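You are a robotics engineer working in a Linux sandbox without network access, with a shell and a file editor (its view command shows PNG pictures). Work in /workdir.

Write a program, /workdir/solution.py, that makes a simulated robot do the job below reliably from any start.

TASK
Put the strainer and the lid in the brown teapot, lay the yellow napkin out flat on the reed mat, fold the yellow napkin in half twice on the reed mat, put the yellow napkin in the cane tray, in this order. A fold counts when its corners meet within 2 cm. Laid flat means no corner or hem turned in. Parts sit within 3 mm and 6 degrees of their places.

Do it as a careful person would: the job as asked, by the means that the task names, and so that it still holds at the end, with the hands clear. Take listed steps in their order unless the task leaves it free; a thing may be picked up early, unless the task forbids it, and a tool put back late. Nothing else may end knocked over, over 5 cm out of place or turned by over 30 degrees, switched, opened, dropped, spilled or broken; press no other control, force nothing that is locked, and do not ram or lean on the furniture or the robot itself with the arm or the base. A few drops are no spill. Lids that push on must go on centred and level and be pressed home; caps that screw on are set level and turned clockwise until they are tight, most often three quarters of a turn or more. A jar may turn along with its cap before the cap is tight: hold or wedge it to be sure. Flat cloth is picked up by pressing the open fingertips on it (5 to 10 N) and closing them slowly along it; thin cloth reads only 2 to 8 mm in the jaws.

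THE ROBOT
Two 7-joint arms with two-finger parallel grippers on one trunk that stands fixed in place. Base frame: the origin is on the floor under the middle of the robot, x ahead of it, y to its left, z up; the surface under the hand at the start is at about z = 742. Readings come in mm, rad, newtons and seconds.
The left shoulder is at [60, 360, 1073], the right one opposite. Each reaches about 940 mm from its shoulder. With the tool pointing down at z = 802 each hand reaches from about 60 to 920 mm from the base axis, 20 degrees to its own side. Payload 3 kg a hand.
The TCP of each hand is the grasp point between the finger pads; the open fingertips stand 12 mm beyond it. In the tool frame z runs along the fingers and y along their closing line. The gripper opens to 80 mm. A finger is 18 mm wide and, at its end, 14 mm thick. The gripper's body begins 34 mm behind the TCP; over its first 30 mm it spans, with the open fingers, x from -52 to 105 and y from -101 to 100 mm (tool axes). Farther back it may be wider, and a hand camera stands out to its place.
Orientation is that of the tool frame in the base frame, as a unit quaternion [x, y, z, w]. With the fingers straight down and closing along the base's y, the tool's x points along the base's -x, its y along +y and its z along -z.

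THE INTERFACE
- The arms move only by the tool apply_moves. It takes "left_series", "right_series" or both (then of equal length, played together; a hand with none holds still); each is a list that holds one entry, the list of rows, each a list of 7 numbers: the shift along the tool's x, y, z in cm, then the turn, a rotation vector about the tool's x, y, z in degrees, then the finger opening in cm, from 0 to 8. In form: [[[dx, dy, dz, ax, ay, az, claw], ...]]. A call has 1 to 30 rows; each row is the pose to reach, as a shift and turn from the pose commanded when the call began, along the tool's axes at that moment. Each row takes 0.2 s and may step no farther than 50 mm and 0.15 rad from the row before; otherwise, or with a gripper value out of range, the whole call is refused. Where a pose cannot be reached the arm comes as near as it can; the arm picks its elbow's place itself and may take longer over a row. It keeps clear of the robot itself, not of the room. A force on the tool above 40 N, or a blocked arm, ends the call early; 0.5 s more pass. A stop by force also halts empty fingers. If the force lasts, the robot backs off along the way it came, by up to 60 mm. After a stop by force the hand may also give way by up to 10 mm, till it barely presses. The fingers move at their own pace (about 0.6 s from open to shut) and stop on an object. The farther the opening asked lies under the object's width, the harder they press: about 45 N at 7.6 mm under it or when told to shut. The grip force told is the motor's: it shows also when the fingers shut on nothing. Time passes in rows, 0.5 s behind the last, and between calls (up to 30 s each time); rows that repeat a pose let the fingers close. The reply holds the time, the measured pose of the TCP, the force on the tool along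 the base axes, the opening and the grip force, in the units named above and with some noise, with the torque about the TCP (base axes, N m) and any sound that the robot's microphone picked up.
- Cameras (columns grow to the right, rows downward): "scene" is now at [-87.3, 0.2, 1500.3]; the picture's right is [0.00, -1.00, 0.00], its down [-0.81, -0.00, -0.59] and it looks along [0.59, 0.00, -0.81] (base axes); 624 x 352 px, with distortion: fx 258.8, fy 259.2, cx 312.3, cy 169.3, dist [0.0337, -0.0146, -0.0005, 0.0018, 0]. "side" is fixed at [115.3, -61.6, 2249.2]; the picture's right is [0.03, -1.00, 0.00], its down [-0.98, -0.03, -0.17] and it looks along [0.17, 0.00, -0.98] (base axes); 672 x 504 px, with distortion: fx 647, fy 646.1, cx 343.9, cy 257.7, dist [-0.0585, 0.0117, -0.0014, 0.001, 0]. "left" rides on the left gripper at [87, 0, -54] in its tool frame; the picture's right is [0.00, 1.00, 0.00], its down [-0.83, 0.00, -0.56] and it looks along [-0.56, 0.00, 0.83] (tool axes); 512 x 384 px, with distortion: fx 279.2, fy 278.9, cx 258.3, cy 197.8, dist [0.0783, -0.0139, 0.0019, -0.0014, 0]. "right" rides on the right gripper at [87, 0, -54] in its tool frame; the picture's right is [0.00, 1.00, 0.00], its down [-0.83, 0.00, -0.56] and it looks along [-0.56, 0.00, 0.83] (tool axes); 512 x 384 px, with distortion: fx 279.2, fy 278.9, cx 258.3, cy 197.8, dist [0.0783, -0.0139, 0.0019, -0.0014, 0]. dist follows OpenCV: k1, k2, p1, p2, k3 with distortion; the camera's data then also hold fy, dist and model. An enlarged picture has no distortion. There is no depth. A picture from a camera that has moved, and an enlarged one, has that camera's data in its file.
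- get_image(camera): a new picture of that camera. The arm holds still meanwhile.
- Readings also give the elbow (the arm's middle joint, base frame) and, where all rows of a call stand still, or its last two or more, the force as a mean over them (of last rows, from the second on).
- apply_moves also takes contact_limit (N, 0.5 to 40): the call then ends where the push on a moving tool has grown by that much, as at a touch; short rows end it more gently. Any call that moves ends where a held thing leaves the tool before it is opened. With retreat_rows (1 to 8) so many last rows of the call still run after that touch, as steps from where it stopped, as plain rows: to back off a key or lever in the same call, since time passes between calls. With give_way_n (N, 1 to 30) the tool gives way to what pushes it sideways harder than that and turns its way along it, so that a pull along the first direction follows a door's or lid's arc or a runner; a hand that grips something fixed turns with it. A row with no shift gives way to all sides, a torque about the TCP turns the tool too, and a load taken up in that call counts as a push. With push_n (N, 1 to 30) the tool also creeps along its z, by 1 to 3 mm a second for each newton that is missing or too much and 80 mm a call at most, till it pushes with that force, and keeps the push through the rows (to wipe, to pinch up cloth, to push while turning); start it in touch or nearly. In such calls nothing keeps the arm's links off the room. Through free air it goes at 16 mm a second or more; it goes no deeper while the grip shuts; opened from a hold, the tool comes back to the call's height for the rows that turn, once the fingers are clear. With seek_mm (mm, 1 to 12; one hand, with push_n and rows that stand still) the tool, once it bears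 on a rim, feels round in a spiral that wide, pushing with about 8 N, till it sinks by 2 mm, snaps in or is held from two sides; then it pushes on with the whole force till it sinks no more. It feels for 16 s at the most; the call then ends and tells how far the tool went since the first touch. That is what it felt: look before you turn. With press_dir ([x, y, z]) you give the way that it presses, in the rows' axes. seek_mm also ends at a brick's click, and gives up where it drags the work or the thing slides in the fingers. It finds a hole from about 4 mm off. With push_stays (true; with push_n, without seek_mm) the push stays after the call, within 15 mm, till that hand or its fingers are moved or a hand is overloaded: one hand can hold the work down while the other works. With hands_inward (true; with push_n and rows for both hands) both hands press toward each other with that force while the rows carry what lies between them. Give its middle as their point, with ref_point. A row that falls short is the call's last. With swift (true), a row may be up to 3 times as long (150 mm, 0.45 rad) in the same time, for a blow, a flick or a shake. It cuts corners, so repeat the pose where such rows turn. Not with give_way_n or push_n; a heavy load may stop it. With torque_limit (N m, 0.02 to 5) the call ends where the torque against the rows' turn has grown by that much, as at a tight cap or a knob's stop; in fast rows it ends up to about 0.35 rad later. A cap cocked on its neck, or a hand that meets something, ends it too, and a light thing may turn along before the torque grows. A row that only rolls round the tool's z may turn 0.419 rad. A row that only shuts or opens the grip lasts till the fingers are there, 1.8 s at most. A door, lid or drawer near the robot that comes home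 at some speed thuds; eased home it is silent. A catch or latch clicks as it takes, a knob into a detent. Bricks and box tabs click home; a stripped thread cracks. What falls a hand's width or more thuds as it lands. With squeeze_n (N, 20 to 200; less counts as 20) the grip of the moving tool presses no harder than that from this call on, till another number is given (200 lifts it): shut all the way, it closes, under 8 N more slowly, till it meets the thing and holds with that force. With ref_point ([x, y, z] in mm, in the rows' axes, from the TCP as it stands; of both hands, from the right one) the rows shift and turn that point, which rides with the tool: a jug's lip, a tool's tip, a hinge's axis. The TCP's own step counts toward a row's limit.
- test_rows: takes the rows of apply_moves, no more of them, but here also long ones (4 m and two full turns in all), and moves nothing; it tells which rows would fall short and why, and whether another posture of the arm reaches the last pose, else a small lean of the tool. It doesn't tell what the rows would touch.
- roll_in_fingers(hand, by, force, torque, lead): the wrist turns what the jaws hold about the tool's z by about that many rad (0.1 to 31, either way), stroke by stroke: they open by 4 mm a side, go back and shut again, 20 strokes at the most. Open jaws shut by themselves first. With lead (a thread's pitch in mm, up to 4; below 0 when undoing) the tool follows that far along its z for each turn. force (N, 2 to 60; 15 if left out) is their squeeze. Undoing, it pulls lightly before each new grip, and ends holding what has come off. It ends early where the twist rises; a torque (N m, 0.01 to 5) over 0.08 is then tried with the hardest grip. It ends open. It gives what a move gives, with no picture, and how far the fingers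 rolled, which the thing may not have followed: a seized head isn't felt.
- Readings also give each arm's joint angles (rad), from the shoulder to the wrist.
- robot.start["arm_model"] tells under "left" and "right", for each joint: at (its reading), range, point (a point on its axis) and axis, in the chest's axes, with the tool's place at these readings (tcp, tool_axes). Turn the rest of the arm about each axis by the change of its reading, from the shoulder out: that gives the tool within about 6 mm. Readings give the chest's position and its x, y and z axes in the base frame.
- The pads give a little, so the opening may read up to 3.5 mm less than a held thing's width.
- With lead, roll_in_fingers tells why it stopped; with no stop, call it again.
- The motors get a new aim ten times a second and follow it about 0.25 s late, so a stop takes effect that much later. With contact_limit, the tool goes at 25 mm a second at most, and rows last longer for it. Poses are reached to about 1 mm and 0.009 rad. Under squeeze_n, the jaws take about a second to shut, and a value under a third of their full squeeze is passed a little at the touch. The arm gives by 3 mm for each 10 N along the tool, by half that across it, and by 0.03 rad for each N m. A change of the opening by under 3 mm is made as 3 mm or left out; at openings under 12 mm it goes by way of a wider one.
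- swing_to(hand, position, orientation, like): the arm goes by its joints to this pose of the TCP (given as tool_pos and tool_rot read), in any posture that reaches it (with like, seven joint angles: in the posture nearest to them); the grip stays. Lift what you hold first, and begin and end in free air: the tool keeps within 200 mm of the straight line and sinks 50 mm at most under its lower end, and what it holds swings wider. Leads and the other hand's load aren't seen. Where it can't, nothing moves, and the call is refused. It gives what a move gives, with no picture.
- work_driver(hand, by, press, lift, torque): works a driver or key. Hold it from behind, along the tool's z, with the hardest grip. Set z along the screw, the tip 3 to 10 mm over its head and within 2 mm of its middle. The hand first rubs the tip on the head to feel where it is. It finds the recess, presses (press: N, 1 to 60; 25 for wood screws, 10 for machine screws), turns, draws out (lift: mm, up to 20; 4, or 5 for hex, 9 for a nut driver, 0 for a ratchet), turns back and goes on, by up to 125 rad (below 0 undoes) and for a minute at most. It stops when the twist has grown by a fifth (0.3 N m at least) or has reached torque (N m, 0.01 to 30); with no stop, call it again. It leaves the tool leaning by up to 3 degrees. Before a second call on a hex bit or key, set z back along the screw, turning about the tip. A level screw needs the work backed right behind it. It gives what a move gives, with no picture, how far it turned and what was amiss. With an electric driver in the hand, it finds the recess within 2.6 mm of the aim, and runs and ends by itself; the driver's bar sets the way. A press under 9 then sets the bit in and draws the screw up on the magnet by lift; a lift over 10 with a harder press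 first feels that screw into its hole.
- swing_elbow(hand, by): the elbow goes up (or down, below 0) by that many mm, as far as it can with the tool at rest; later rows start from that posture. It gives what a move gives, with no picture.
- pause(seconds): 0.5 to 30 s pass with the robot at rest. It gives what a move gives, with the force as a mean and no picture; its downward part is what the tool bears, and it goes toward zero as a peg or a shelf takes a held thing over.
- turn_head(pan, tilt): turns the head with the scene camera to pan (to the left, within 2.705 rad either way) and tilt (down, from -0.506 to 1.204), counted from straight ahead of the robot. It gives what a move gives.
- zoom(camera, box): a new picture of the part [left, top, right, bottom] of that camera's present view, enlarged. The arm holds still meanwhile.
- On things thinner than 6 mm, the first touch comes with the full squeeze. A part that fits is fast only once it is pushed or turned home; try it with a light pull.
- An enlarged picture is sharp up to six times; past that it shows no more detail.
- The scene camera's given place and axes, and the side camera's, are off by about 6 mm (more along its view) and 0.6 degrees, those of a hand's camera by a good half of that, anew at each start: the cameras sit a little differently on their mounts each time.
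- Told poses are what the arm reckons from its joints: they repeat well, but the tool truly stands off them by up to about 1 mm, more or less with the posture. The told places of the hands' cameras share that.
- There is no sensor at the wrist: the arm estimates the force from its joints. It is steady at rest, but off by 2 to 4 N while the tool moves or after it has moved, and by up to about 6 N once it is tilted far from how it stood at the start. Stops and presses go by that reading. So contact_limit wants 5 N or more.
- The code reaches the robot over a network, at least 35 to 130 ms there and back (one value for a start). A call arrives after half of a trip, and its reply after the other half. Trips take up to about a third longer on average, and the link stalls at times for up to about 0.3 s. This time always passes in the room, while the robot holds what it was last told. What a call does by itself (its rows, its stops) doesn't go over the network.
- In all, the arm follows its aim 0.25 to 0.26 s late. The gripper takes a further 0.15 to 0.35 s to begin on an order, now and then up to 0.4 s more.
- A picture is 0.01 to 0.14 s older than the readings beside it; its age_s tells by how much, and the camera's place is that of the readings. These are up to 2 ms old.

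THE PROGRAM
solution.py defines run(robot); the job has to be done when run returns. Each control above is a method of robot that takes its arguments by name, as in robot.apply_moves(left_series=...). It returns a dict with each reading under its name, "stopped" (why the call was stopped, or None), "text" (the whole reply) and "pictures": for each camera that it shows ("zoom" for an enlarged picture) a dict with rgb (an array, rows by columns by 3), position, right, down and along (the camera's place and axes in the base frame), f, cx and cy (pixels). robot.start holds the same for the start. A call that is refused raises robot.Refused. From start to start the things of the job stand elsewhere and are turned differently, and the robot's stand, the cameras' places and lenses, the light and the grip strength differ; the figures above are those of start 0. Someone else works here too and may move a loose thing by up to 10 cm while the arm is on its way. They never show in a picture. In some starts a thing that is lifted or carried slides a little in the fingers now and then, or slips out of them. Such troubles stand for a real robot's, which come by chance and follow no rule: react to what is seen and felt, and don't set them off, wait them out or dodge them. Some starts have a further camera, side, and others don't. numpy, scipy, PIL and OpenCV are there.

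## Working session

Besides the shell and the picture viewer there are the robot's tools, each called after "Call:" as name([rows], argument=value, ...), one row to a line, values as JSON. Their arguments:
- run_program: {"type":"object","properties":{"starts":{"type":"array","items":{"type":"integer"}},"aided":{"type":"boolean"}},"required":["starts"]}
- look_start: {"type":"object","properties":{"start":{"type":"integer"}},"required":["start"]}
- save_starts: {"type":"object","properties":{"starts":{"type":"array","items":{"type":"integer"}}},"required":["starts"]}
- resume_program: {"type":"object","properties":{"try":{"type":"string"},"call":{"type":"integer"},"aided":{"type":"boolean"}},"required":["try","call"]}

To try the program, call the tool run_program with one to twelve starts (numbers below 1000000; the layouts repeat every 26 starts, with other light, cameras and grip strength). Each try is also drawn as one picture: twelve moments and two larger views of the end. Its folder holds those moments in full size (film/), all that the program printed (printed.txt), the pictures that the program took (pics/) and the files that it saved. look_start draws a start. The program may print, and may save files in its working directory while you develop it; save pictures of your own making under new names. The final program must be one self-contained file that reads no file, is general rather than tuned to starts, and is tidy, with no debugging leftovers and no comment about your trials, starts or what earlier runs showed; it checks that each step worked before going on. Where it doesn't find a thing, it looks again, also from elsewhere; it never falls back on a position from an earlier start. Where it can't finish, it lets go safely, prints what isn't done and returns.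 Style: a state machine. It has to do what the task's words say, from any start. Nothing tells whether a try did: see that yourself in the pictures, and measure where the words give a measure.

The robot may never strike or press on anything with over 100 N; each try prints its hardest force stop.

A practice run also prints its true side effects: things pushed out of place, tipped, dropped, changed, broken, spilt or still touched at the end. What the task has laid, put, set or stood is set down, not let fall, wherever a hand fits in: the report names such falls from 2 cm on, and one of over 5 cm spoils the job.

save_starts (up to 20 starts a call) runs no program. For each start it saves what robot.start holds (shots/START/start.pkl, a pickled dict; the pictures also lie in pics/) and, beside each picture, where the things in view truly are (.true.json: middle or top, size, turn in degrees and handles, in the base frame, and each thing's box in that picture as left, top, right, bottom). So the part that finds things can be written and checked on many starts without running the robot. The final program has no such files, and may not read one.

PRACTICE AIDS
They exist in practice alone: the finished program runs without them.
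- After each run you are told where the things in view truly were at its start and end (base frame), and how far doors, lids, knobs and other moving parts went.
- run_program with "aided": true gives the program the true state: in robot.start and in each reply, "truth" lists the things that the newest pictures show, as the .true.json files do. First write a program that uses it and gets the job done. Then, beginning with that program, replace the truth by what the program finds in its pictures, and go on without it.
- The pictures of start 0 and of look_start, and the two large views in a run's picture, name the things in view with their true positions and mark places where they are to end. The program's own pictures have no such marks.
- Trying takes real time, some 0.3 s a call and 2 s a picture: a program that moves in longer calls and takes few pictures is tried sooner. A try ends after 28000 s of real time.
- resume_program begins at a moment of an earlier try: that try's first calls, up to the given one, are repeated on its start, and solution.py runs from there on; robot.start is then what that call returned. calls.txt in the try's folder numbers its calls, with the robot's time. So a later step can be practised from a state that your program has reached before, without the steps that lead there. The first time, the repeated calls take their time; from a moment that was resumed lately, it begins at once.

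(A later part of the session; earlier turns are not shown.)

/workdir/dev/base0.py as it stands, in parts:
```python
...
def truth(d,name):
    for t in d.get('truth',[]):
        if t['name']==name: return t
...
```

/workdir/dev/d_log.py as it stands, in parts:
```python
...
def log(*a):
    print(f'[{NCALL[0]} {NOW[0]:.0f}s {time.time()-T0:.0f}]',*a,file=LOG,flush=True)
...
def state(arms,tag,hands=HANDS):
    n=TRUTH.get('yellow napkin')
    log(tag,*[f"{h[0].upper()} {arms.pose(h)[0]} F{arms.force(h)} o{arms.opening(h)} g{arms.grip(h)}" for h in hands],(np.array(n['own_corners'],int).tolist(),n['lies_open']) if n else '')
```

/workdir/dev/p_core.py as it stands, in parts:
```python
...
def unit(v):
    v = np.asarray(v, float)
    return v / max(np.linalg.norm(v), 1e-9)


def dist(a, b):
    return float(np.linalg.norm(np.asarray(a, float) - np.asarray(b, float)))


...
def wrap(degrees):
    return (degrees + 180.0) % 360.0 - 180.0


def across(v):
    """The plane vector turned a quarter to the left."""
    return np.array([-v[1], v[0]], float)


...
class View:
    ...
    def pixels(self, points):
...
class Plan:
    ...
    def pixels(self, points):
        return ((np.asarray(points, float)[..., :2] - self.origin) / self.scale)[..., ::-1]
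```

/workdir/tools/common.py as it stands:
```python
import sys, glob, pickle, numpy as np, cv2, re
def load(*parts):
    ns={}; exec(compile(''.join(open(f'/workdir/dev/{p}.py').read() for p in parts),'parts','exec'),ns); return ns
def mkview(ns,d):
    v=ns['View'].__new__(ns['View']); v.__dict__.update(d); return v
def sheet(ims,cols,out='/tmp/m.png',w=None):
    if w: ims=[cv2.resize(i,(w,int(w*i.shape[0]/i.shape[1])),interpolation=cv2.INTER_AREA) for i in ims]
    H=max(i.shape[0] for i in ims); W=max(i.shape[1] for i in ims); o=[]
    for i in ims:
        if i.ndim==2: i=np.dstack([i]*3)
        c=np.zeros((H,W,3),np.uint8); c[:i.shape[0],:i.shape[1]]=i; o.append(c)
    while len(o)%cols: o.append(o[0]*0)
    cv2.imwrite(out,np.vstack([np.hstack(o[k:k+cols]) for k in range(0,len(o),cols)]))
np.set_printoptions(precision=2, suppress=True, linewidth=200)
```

View /tmp/m.png

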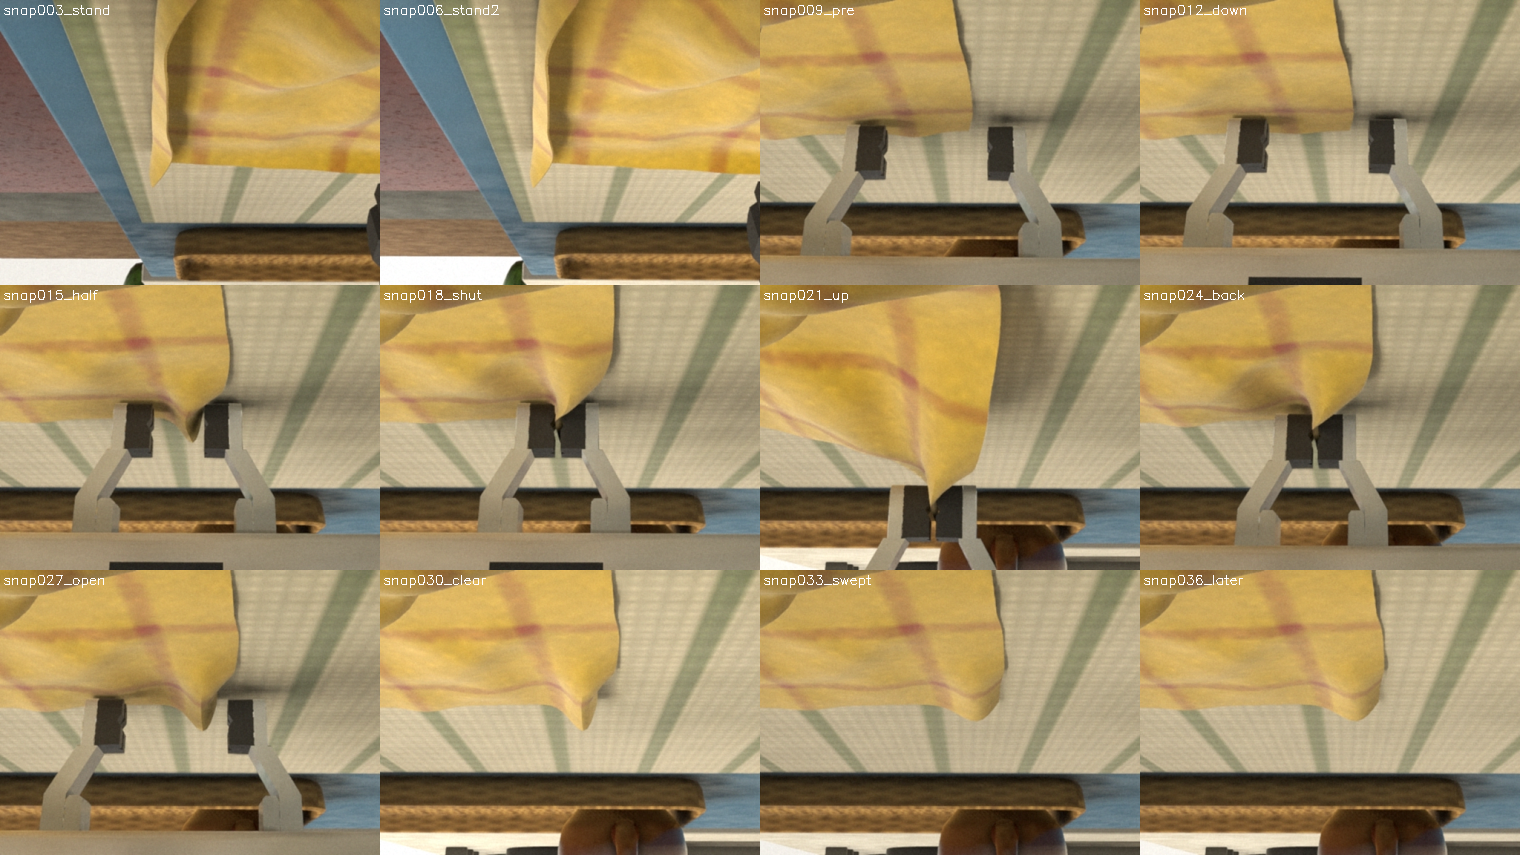

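```bash
cd /workdir; cat > dev/p_outline.py <<'EOF'


# ---------------------------------------------------------------- seeing the napkin

HEM_INSET = (11, 40)      # mm between a hem and the check line beside it


def tint(rgb):
    """Red over green and green over blue, as logarithms: shading drops out of both."""
    light = np.log(np.asarray(rgb, np.float32) + 4)
    return light[..., :2] - light[..., 1:]


def disc(radius):
    return cv2.getStructuringElement(cv2.MORPH_ELLIPSE, (2 * int(radius) + 1,) * 2)


def line_through(points):
    """A point of the line that fits best, and its direction from the first point to the last."""
    middle = points.mean(0)
    direction = np.linalg.svd(points - middle, full_matrices=False)[2][0]
    return middle, direction * np.sign(direction @ (points[-1] - points[0]))


def crossing(one, other):
    (p, d), (q, e) = one, other
    return p + d * ((q - p) @ across(e)) / (d @ across(e))


class Corner:
    """A tip of the outline with the two stretches of edge that leave it, one point a millimetre."""

    def __init__(self, tip, legs, directions, checked):
        self.tip, self.legs, self.directions, self.checked = tip, legs, directions, checked
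        self.inward = unit(directions[0] + directions[1])

    def spot(self, leg, distance, depth):
        """The point that far along a leg and that deep in the cloth, and the leg's direction there."""
        points = self.legs[leg]
        i = int(np.clip(distance, 0, len(points) - 1))
        direction = unit(points[min(i + 15, len(points) - 1)] - points[max(i - 25, 0)])
        return points[i] + depth * across(direction) * (1, -1)[leg], direction


class Outline:
    """The napkin in a plan: its edge (one point a millimetre, anticlockwise), check lines and corners."""

    def __init__(self, plan, white):
        self.plan = plan
        red, yellow = np.moveaxis(cv2.GaussianBlur(tint(plan.rgb), (0, 0), 0.7) - white, -1, 0)
        pure = ((yellow > 0.56) & (red > 0.03) & (red < 0.25) & plan.seen).astype(np.uint8)
        pure = cv2.morphologyEx(pure, cv2.MORPH_OPEN, disc(2 / plan.scale))
        cloth = (yellow + 2 * red > 0.55) & (yellow > 0.22) & plan.seen & (cv2.dilate(pure, disc(9 / plan.scale)) > 0)
        cloth = cv2.morphologyEx(cloth.astype(np.uint8), cv2.MORPH_CLOSE, disc(2 / plan.scale))
        rims = cv2.findContours(cloth, cv2.RETR_EXTERNAL, cv2.CHAIN_APPROX_NONE)[0]
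        rim = max(rims, key=cv2.contourArea, default=None)
        self.area = 0.0 if rim is None else cv2.contourArea(rim) * plan.scale ** 2
        self.found = self.area > 3000
        if not self.found:
            return
        self.mask = cv2.drawContours(np.zeros_like(cloth), [rim], -1, 1, -1)
        self.whole = bool(cv2.erode(plan.seen.astype(np.uint8), disc(3), borderValue=0)[self.mask > 0].all())
        self.middle = plan.points(np.argwhere(self.mask)[:, ::-1]).mean(0)
        self.lines = ((red - np.median(red[self.mask > 0])) * cv2.erode(self.mask, disc(2))).astype(np.float32)
        edge = gaussian_filter1d(plan.points(rim[:, 0]), 1.5, axis=0, mode="wrap")
        if cv2.contourArea(edge.astype(np.float32), True) < 0:
            edge = edge[::-1]
        edge = np.r_[edge, edge[:1]]
        walked = np.r_[0, np.cumsum(np.linalg.norm(np.diff(edge, axis=0), axis=1))]
        self.edge = np.stack([np.interp(np.arange(int(walked[-1])), walked, c) for c in edge.T], -1)
        self.corners = self.find_corners()

    def sample(self, image, points):
        uv = self.plan.pixels(points).astype(np.float32).reshape(-1, np.shape(points)[-2], 2)
        return cv2.remap(image, uv[..., 0], uv[..., 1], cv2.INTER_LINEAR).reshape(np.shape(points)[:-1])

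    def bends(self, reach):
        """The turn of the edge at each point, in degrees; positive where it juts out."""
        ahead, behind = np.roll(self.edge, -reach, 0) - self.edge, self.edge - np.roll(self.edge, reach, 0)
        return wrap(np.degrees(np.arctan2(ahead[:, 1], ahead[:, 0]) - np.arctan2(behind[:, 1], behind[:, 0])))

    def line_beside(self, start, direction, inward, length):
        """How plainly a check line runs beside this stretch of edge, as it does beside a hem."""
        steps, depths = np.arange(5.0, length, 2), np.arange(*HEM_INSET)
        best = 0.0
        for slant in np.linspace(-0.15, 0.15, 5):
            deep = depths[:, None] + slant * (steps - steps.mean())
            strips = [self.sample(self.lines, start + steps[:, None] * direction + (deep + shift)[..., None] * inward)
                      for shift in (-7, 0, 7)]
            crest = np.percentile(strips[1], 25, axis=1) - np.maximum(*(np.median(s, axis=1) for s in strips[::2]))
            best = max(best, crest.max())
        return best

    def find_corners(self):
        count, sharp, gentle = len(self.edge), self.bends(16), np.abs(self.bends(18))
        corners = []
        for i in np.flatnonzero((sharp > 45) & (sharp >= maximum_filter1d(sharp, 31, mode="wrap"))):
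            legs, lines = [], []
            for sign in (1, -1):
                index = (i + sign * np.arange(min(300, count // 2))) % count
                kink = gentle[index] * (np.arange(len(index)) > 26)
                first = int(np.argmax(kink > 24)) if (kink > 24).any() else len(index) - 1
                legs.append(self.edge[index[:first + int(np.argmax(kink[first:first + 22])) + 1]])
                lines.append(line_through(legs[-1][5:45]))
            directions = [line[1] for line in lines]
            square = abs(directions[0] @ directions[1]) < 0.35
            tip = crossing(*lines) if square else self.edge[i]
            checked = min(self.line_beside(tip, directions[k], directions[1 - k], min(len(legs[k]), 55)) for k in (0, 1))
            corners.append(Corner(tip, legs, directions, checked if square and dist(tip, self.edge[i]) < 10 else 0.0))
        return corners
EOF
cat > dev/d_draw.py <<'EOF'
def draw_outline(o,truth=None,marks=(),text=''):
    im=o.plan.rgb[:,:,::-1].copy(); px=lambda p: np.round(o.plan.pixels(p)).astype(np.int32); labels=[]
    if o.found:
        for c in o.corners:
            if c.checked>0.03:
                for l in c.legs: cv2.polylines(im,[px(l)],False,(255,0,0),2)
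            cv2.circle(im,tuple(px(c.tip).tolist()),7,(255,0,255) if c.checked>0.03 else (0,0,0),2 if c.checked>0.03 else 1)
            if c.checked>0: labels.append((px(c.tip),f'{c.checked*100:.0f}'))
    if truth:
        for t in truth['own_corners']: cv2.circle(im,tuple(px(t).tolist()),3,(0,0,255) if t[2]<749 else (255,255,255),-1)
    for m in marks: cv2.drawMarker(im,tuple(px(m).tolist()),(0,0,0),cv2.MARKER_CROSS,12,2)
    im=np.ascontiguousarray(im[::-1,::-1]); cv2.putText(im,text,(4,im.shape[0]-8),0,0.8,(255,255,255),2)
    for p,t in labels: cv2.putText(im,t,(int(im.shape[1]-p[0])+8,int(im.shape[0]-p[1])),0,0.7,(255,255,255),2)
    return im
EOF
cat > /tmp/a.py <<'EOF'
import sys,time; sys.path.insert(0,'/workdir/tools')
from common import *
ns=load('p_core','p_outline','d_draw'); out=[]
for f in sorted(glob.glob(f'/workdir/runs/006_start*/look*.pkl')):
    d=pickle.load(open(f,'rb'))
    v=mkview(ns,d['view']); p=ns['Plan'](v,np.array(d['truth']['centre']),np.array([180,220]),743)
    pm=ns['Plan'](v,np.array(d['mat']['top']),np.array([200,200]),742,4.); g=ns['tint'](pm.rgb[pm.seen])
    ok=(g[:,1]<0.4)&(abs(g[:,0]-.03)<.2); w=np.median(g[ok],0)
    t=time.time(); o=ns['Outline'](p,w); t=time.time()-t
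    out.append(ns['draw_outline'](o,d['truth'],text=' '.join(f'{len(c.legs[0])}/{len(c.legs[1])}' for c in o.corners if c.checked>0.03)))
print(t); sheet(out,7,w=270)
EOF
python /tmp/a.py
```

```text
0.015125036239624023
```

View /tmp/m.png

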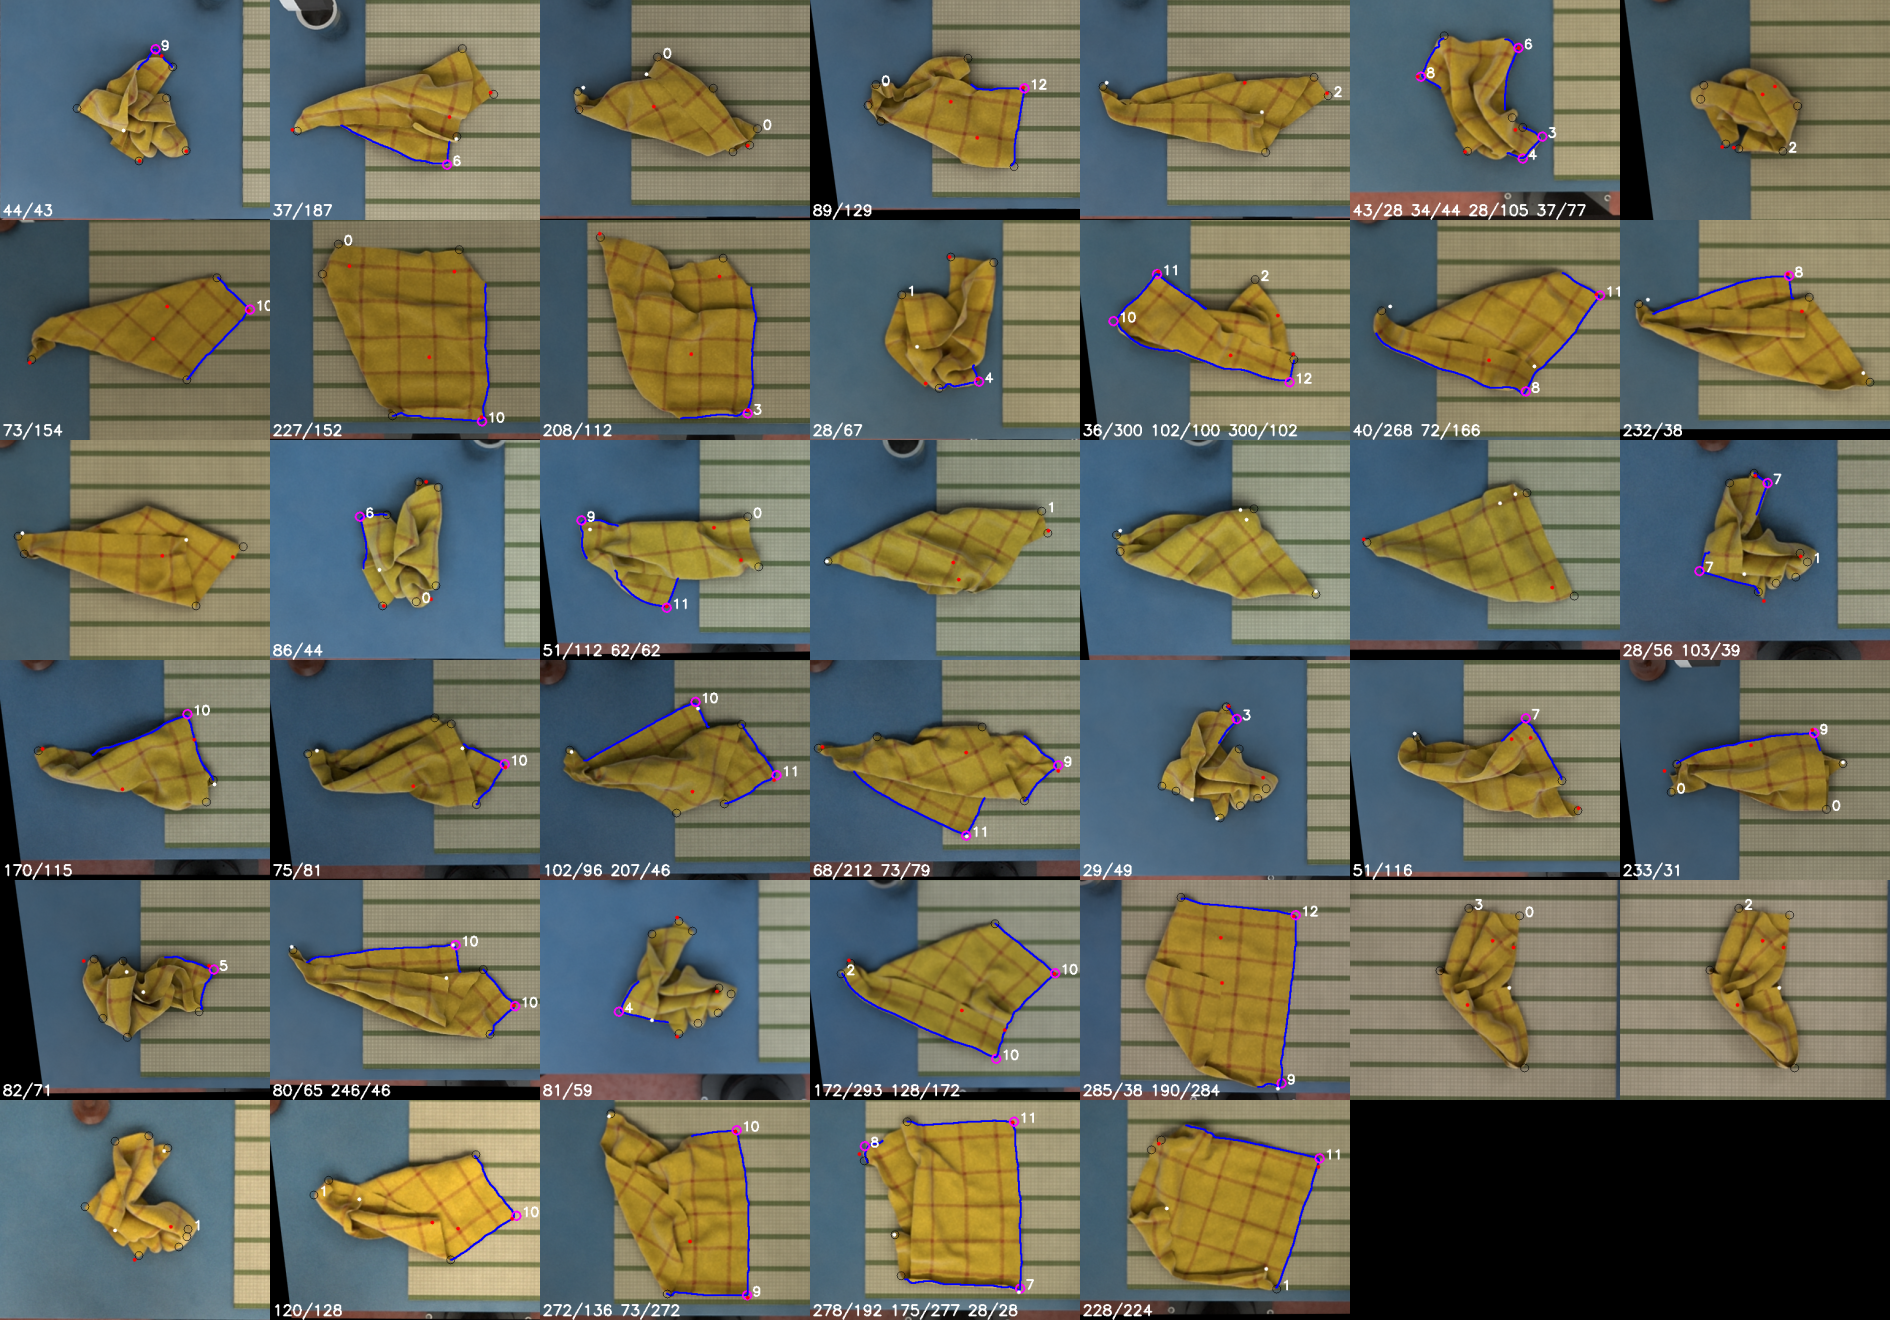

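```bash
cd /workdir; cat > /tmp/b.py <<'EOF'
import sys,time; sys.path.insert(0,'/workdir/tools')
from common import *
ns=load('p_core','p_outline','d_draw'); out=[]; big=[]
for f in sorted(glob.glob(f'/workdir/runs/006_start*/look*.pkl')):
    d=pickle.load(open(f,'rb'))
    v=mkview(ns,d['view']); p=ns['Plan'](v,np.array(d['truth']['centre']),np.array([200,240]),743)
    pm=ns['Plan'](v,np.array(d['mat']['top']),np.array([200,200]),742,4.); g=ns['tint'](pm.rgb[pm.seen])
    ok=(g[:,1]<0.4)&(abs(g[:,0]-.03)<.2); w=np.median(g[ok],0)
    o=ns['Outline'](p,w); T=np.array(d['truth']['own_corners'])
    if o.area>55000: big.append(p.rgb[::-1,::-1,::-1])
    for c in o.corners:
        if c.checked>0.05:
            e=np.linalg.norm(T[:,:2]-c.tip,axis=1); k=e.argmin(); ins=[]
            for j in (0,1):
                steps=np.arange(5,50,2.); dep=np.arange(8,46)
                s=o.sample(o.lines,c.tip+steps[:,None]*c.directions[j]+dep[:,None,None]*c.directions[1-j]); m=np.median(s,1); ins.append((int(dep[m.argmax()]),round(float(m.max()),2),int((m>m.max()/2).sum())))
            out.append((int(k) if e[k]<14 else -1,ins,f.split('/')[-2][4:],round(e[k])))
for r in sorted(out): print(r)
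sheet([cv2.resize(b,None,fx=1.6,fy=1.6,interpolation=cv2.INTER_CUBIC) for b in big[:4]],2)
EOF
python /tmp/b.py
```

```text
(-1, [(17, 0.12, 8), (30, 0.12, 6)], 'start9', 14)
(-1, [(22, 0.03, 11), (15, 0.08, 6)], 'start11', 93)
(-1, [(24, 0.12, 9), (27, 0.13, 7)], 'start10', 108)
(-1, [(26, 0.1, 14), (22, 0.11, 9)], 'start9', 15)
(-1, [(28, 0.12, 9), (12, 0.13, 7)], 'start11', 21)
(-1, [(30, 0.14, 8), (29, 0.14, 7)], 'start7', 49)
(-1, [(31, 0.12, 6), (40, 0.12, 4)], 'start0', 45)
(-1, [(31, 0.12, 8), (18, 0.13, 10)], 'start10', 46)
(-1, [(34, 0.08, 11), (37, 0.05, 9)], 'start3', 73)
(-1, [(34, 0.13, 9), (29, 0.11, 11)], 'start10', 43)
(-1, [(36, 0.06, 5), (31, 0.1, 7)], 'start5', 33)
(-1, [(37, 0.1, 8), (31, 0.12, 8)], 'start3', 43)
(-1, [(38, 0.14, 7), (28, 0.13, 7)], 'start0', 15)
(-1, [(41, 0.05, 15), (24, 0.09, 9)], 'start3', 23)
(0, [(29, 0.12, 8), (27, 0.11, 6)], 'start3', 9)
(0, [(30, 0.12, 7), (30, 0.12, 6)], 'start5', 2)
(0, [(31, 0.09, 6), (30, 0.1, 6)], 'start7', 1)
(0, [(31, 0.11, 7), (31, 0.11, 6)], 'start9', 8)
(0, [(31, 0.12, 7), (18, 0.13, 8)], 'start9', 6)
(0, [(31, 0.13, 7), (31, 0.14, 7)], 'start3', 5)
(0, [(31, 0.15, 7), (29, 0.09, 14)], 'start7', 11)
(0, [(32, 0.12, 7), (18, 0.14, 7)], 'start9', 4)
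(0, [(33, 0.11, 6), (33, 0.12, 6)], 'start10', 6)
(1, [(22, 0.09, 5), (30, 0.11, 7)], 'start5', 6)
(1, [(24, 0.12, 6), (29, 0.12, 6)], 'start9', 3)
(1, [(26, 0.13, 6), (31, 0.13, 7)], 'start5', 4)
(1, [(26, 0.13, 8), (31, 0.12, 7)], 'start7', 4)
(1, [(32, 0.12, 7), (26, 0.12, 7)], 'start3', 1)
(2, [(15, 0.11, 8), (26, 0.13, 7)], 'start3', 9)
(2, [(23, 0.11, 6), (23, 0.11, 6)], 'start1', 7)
(2, [(25, 0.11, 7), (26, 0.12, 7)], 'start1', 2)
(2, [(25, 0.11, 7), (26, 0.12, 7)], 'start10', 5)
(2, [(26, 0.12, 9), (26, 0.12, 7)], 'start0', 3)
(2, [(41, 0.03, 7), (16, 0.09, 7)], 'start1', 0)
(3, [(25, 0.11, 7), (30, 0.12, 6)], 'start9', 2)
(3, [(28, 0.13, 7), (22, 0.1, 7)], 'start1', 5)
(3, [(29, 0.13, 6), (23, 0.13, 6)], 'start11', 2)
(3, [(30, 0.11, 6), (26, 0.12, 7)], 'start10', 3)
(3, [(31, 0.12, 9), (24, 0.13, 7)], 'start3', 12)
```

View /tmp/m.png

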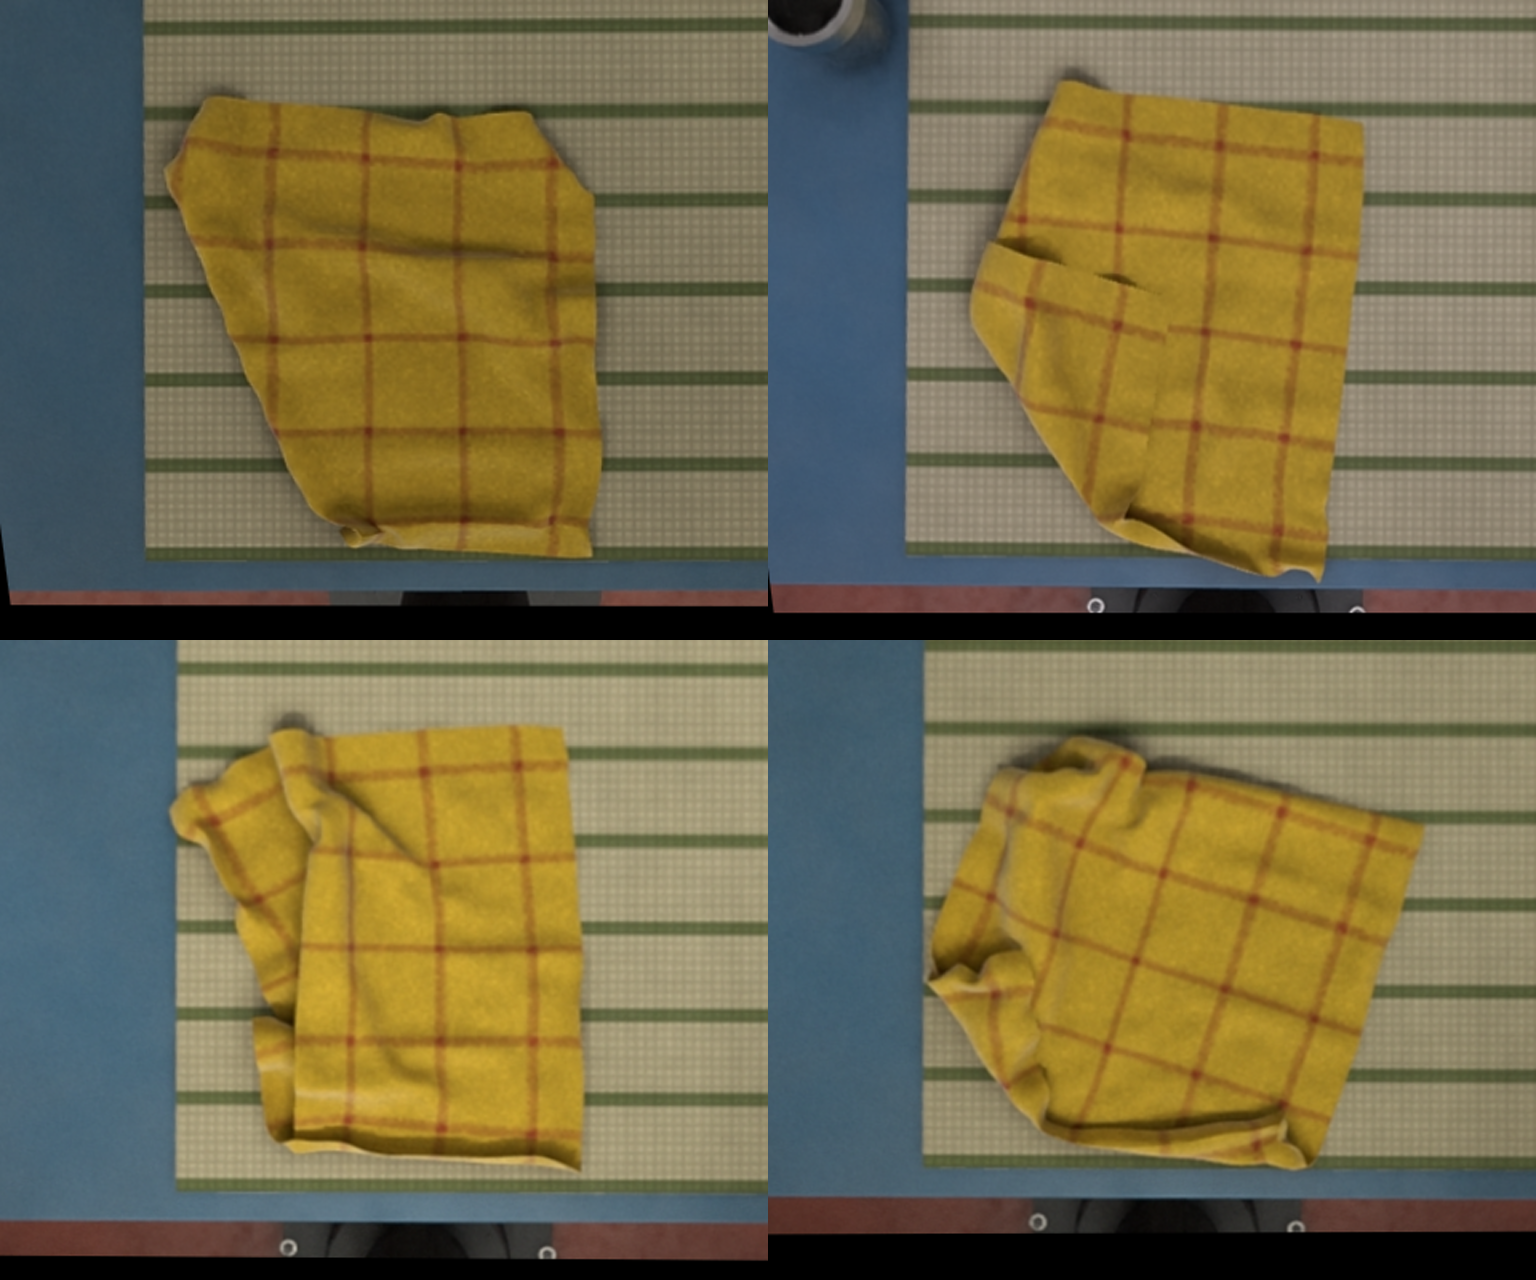

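```bash
cd /workdir; cat > /tmp/c.py <<'EOF'
import json,glob,numpy as np,pickle
for s in range(26):
    T={}
    for f in glob.glob(f'/workdir/shots/{s}/pics/*.true.json'):
        d=json.load(open(f)); d=d if isinstance(d,list) else d.get('things',d)
        for t in d: T[t['name']]=t
    g=lambda n:[int(x) for x in (T[n].get('centre') or T[n].get('top') or T[n].get('middle'))] if n in T else None
    st=pickle.load(open(f'/workdir/shots/{s}/start.pkl','rb'))
    print(s,'mat',g('reed mat'),'pot',g('brown teapot'),'str',g('teapot strainer'),'lid',g('brown teapot lid'),'nap',g('yellow napkin'),'L',np.int32(st['left_tool_pos']).tolist(),'R',np.int32(st['right_tool_pos']).tolist())
print(json.dumps(T)[:2500])
EOF
python /tmp/c.py
```

```text
0 mat [465, -20, 742] pot [570, -370, 785] str [595, 253, 768] lid [694, 322, 756] nap [403, 375, 759] L [586, 374, 1052] R [483, -45, 1023]
1 mat [465, -20, 742] pot [570, -370, 785] str [743, 131, 768] lid [642, 342, 756] nap [364, 312, 758] L [506, 311, 1055] R [670, -128, 1027]
2 mat [715, -120, 742] pot None str [825, 313, 768] lid [873, 181, 756] nap [636, 244, 759] L [516, 827, 1014] R [521, -185, 1081]
3 mat [615, -120, 742] pot [720, -470, 785] str [745, 172, 768] lid [713, 301, 756] nap [530, 237, 762] L [582, 303, 1071] R [610, -195, 1019]
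4 mat [515, -20, 742] pot None str [833, 142, 768] lid [658, 359, 756] nap [462, 347, 756] L [471, 330, 1080] R [407, -44, 1099]
5 mat [515, 80, 742] pot [620, -270, 785] str [739, 324, 768] lid [672, 449, 756] nap [452, 451, 761] L [402, 420, 1082] R [567, -27, 1087]
6 mat [615, -120, 742] pot [720, -470, 785] str [755, 181, 768] lid [745, 355, 756] nap [556, 238, 755] L [586, 359, 1092] R [598, -258, 1024]
7 mat [565, -20, 742] pot None str [672, 234, 768] lid [681, 424, 756] nap [468, 339, 760] L [465, 363, 1028] R [406, -60, 1101]
8 mat [615, -220, 742] pot [720, -570, 785] str [732, 92, 768] lid [740, 213, 756] nap [536, 123, 760] L [532, 202, 1046] R [531, -289, 1013]
9 mat [565, -70, 742] pot None str [791, 246, 768] lid [676, 387, 756] nap [511, 308, 761] L [502, 319, 1078] R [513, -119, 1088]
10 mat [515, 30, 742] pot [620, -320, 785] str [781, 136, 768] lid [664, 358, 756] nap [449, 343, 753] L [444, 333, 1078] R [597, -17, 1031]
11 mat [615, -120, 742] pot [720, -470, 785] str [730, 142, 768] lid [897, 165, 756] nap [552, 264, 760] L [483, 263, 1064] R [530, -226, 1012]
12 mat [565, 80, 742] pot [670, -270, 785] str [683, 409, 768] lid [635, 519, 756] nap [462, 452, 760] L [352, 388, 1120] R [517, 17, 1077]
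13 mat [665, -270, 742] pot [770, -620, 785] str [784, 21, 768] lid [871, 86, 756] nap [630, 91, 761] L [658, 210, 1087] R [498, -394, 1020]
14 mat [615, -20, 742] pot [720, -370, 785] str [752, 294, 768] lid [891, 312, 756] nap [546, 314, 760] L [600, 337, 1015] R [514, -130, 1045]
15 mat [615, 30, 742] pot [720, -320, 785] str [894, 250, 768] lid [786, 396, 756] nap [539, 369, 760] L [510, 333, 1016] R [482, -56, 1034]
16 mat [465, -70, 742] pot [570, -420, 785] str [662, 177, 768] lid [601, 382, 756] nap [404, 242, 757] L [462, 355, 1037] R [677, -166, 1064]
17 mat [615, -120, 742] pot None str [840, 156, 768] lid [722, 272, 756] nap [511, 239, 760] L [481, 248, 1106] R [497, -156, 1121]
18 mat [565, -120, 742] pot [670, -470, 785] str [759, 250, 768] lid [660, 250, 756] nap [458, 217, 758] L [577, 291, 1078] R [517, -226, 1026]
19 mat [465, -70, 742] pot [570, -420, 785] str [642, 240, 768] lid [660, 365, 756] nap [391, 274, 759] L [540, 319, 1026] R [656, -123, 1066]
20 mat [465, -170, 742] pot [570, -520, 785] str [611, 85, 768] lid [685, 240, 756] nap [364, 175, 760] L [520, 206, 1072] R [600, -353, 1112]
21 mat [465, -70, 742] pot [570, -420, 785] str [659, 201, 768] lid [637, 369, 756] nap [389, 237, 756] L [518, 356, 1016] R [534, -106, 1038]
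22 mat [515, -20, 742] pot [620, -370, 785] str [776, 140, 768] lid [624, 402, 756] nap [420, 311, 762] L [541, 414, 1013] R [651, -134, 1117]
23 mat [565, -170, 742] pot [670, -520, 785] str [726, 97, 768] lid [822, 150, 756] nap [517, 185, 761] L [538, 233, 1107] R [585, -341, 1115]
24 mat [565, -170, 742] pot [670, -520, 785] str [760, 86, 768] lid [712, 182, 756] nap [495, 138, 762] L [538, 229, 1049] R [601, -350, 1108]
25 mat [665, -270, 742] pot None str [794, 28, 768] lid [895, 57, 756] nap [602, 105, 759] L [566, 162, 1115] R [551, -288, 1021]
{"teapot strainer": {"name": "teapot strainer", "centre": [794.0, 28.0, 768.0], "size": [59.0, 59.0, 57.0], "yaw": -100.0, "tilt": 0, "foot_top_z": [740.0, 797.0], "box": [159, 197, 197, 239]}, "brown teapot lid": {"name": "brown teapot lid", "centre": [895.0, 57.0, 756.0], "size": [60.0, 60.0, 33.0], "yaw": 172.0, "tilt": 0, "foot_top_z": [740.0, 773.0], "box": [189, 237, 220, 260]}, "yellow napkin": {"name": "yellow napkin", "centre": [602.0, 105.0, 759.0], "corners": [[639.0, 197.0, 742.0], [505.0, 102.0, 741.0], [542.0, 26.0, 748.0], [699.0, 65.0, 741.0]], "top_z": 811.0, "own_corners": [[505.0, 102.0, 741.0], [543.0, 33.0, 741.0], [682.0, 47.0, 742.0], [584.0, 124.0, 776.0]], "lies_open": 0.23, "box": [150, 20, 280, 170]}, "reed mat": {"name": "reed mat", "top": [665.0, -270.0, 742.0], "size": [440.0, 440.0], "yaw": 0.0}, "tea tray": {"name": "tea tray", "top": [647.0, -620.0, 745.0], "size": [206.0, 346.0], "yaw": -90.0}, "cane tray": {"name": "cane tray", "centre": [647.0, -620.0, 751.0], "size": [220.0, 360.0, 22.0], "yaw": -90.0, "tilt": 0, "foot_top_z": [740.0, 762.0]}}
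```

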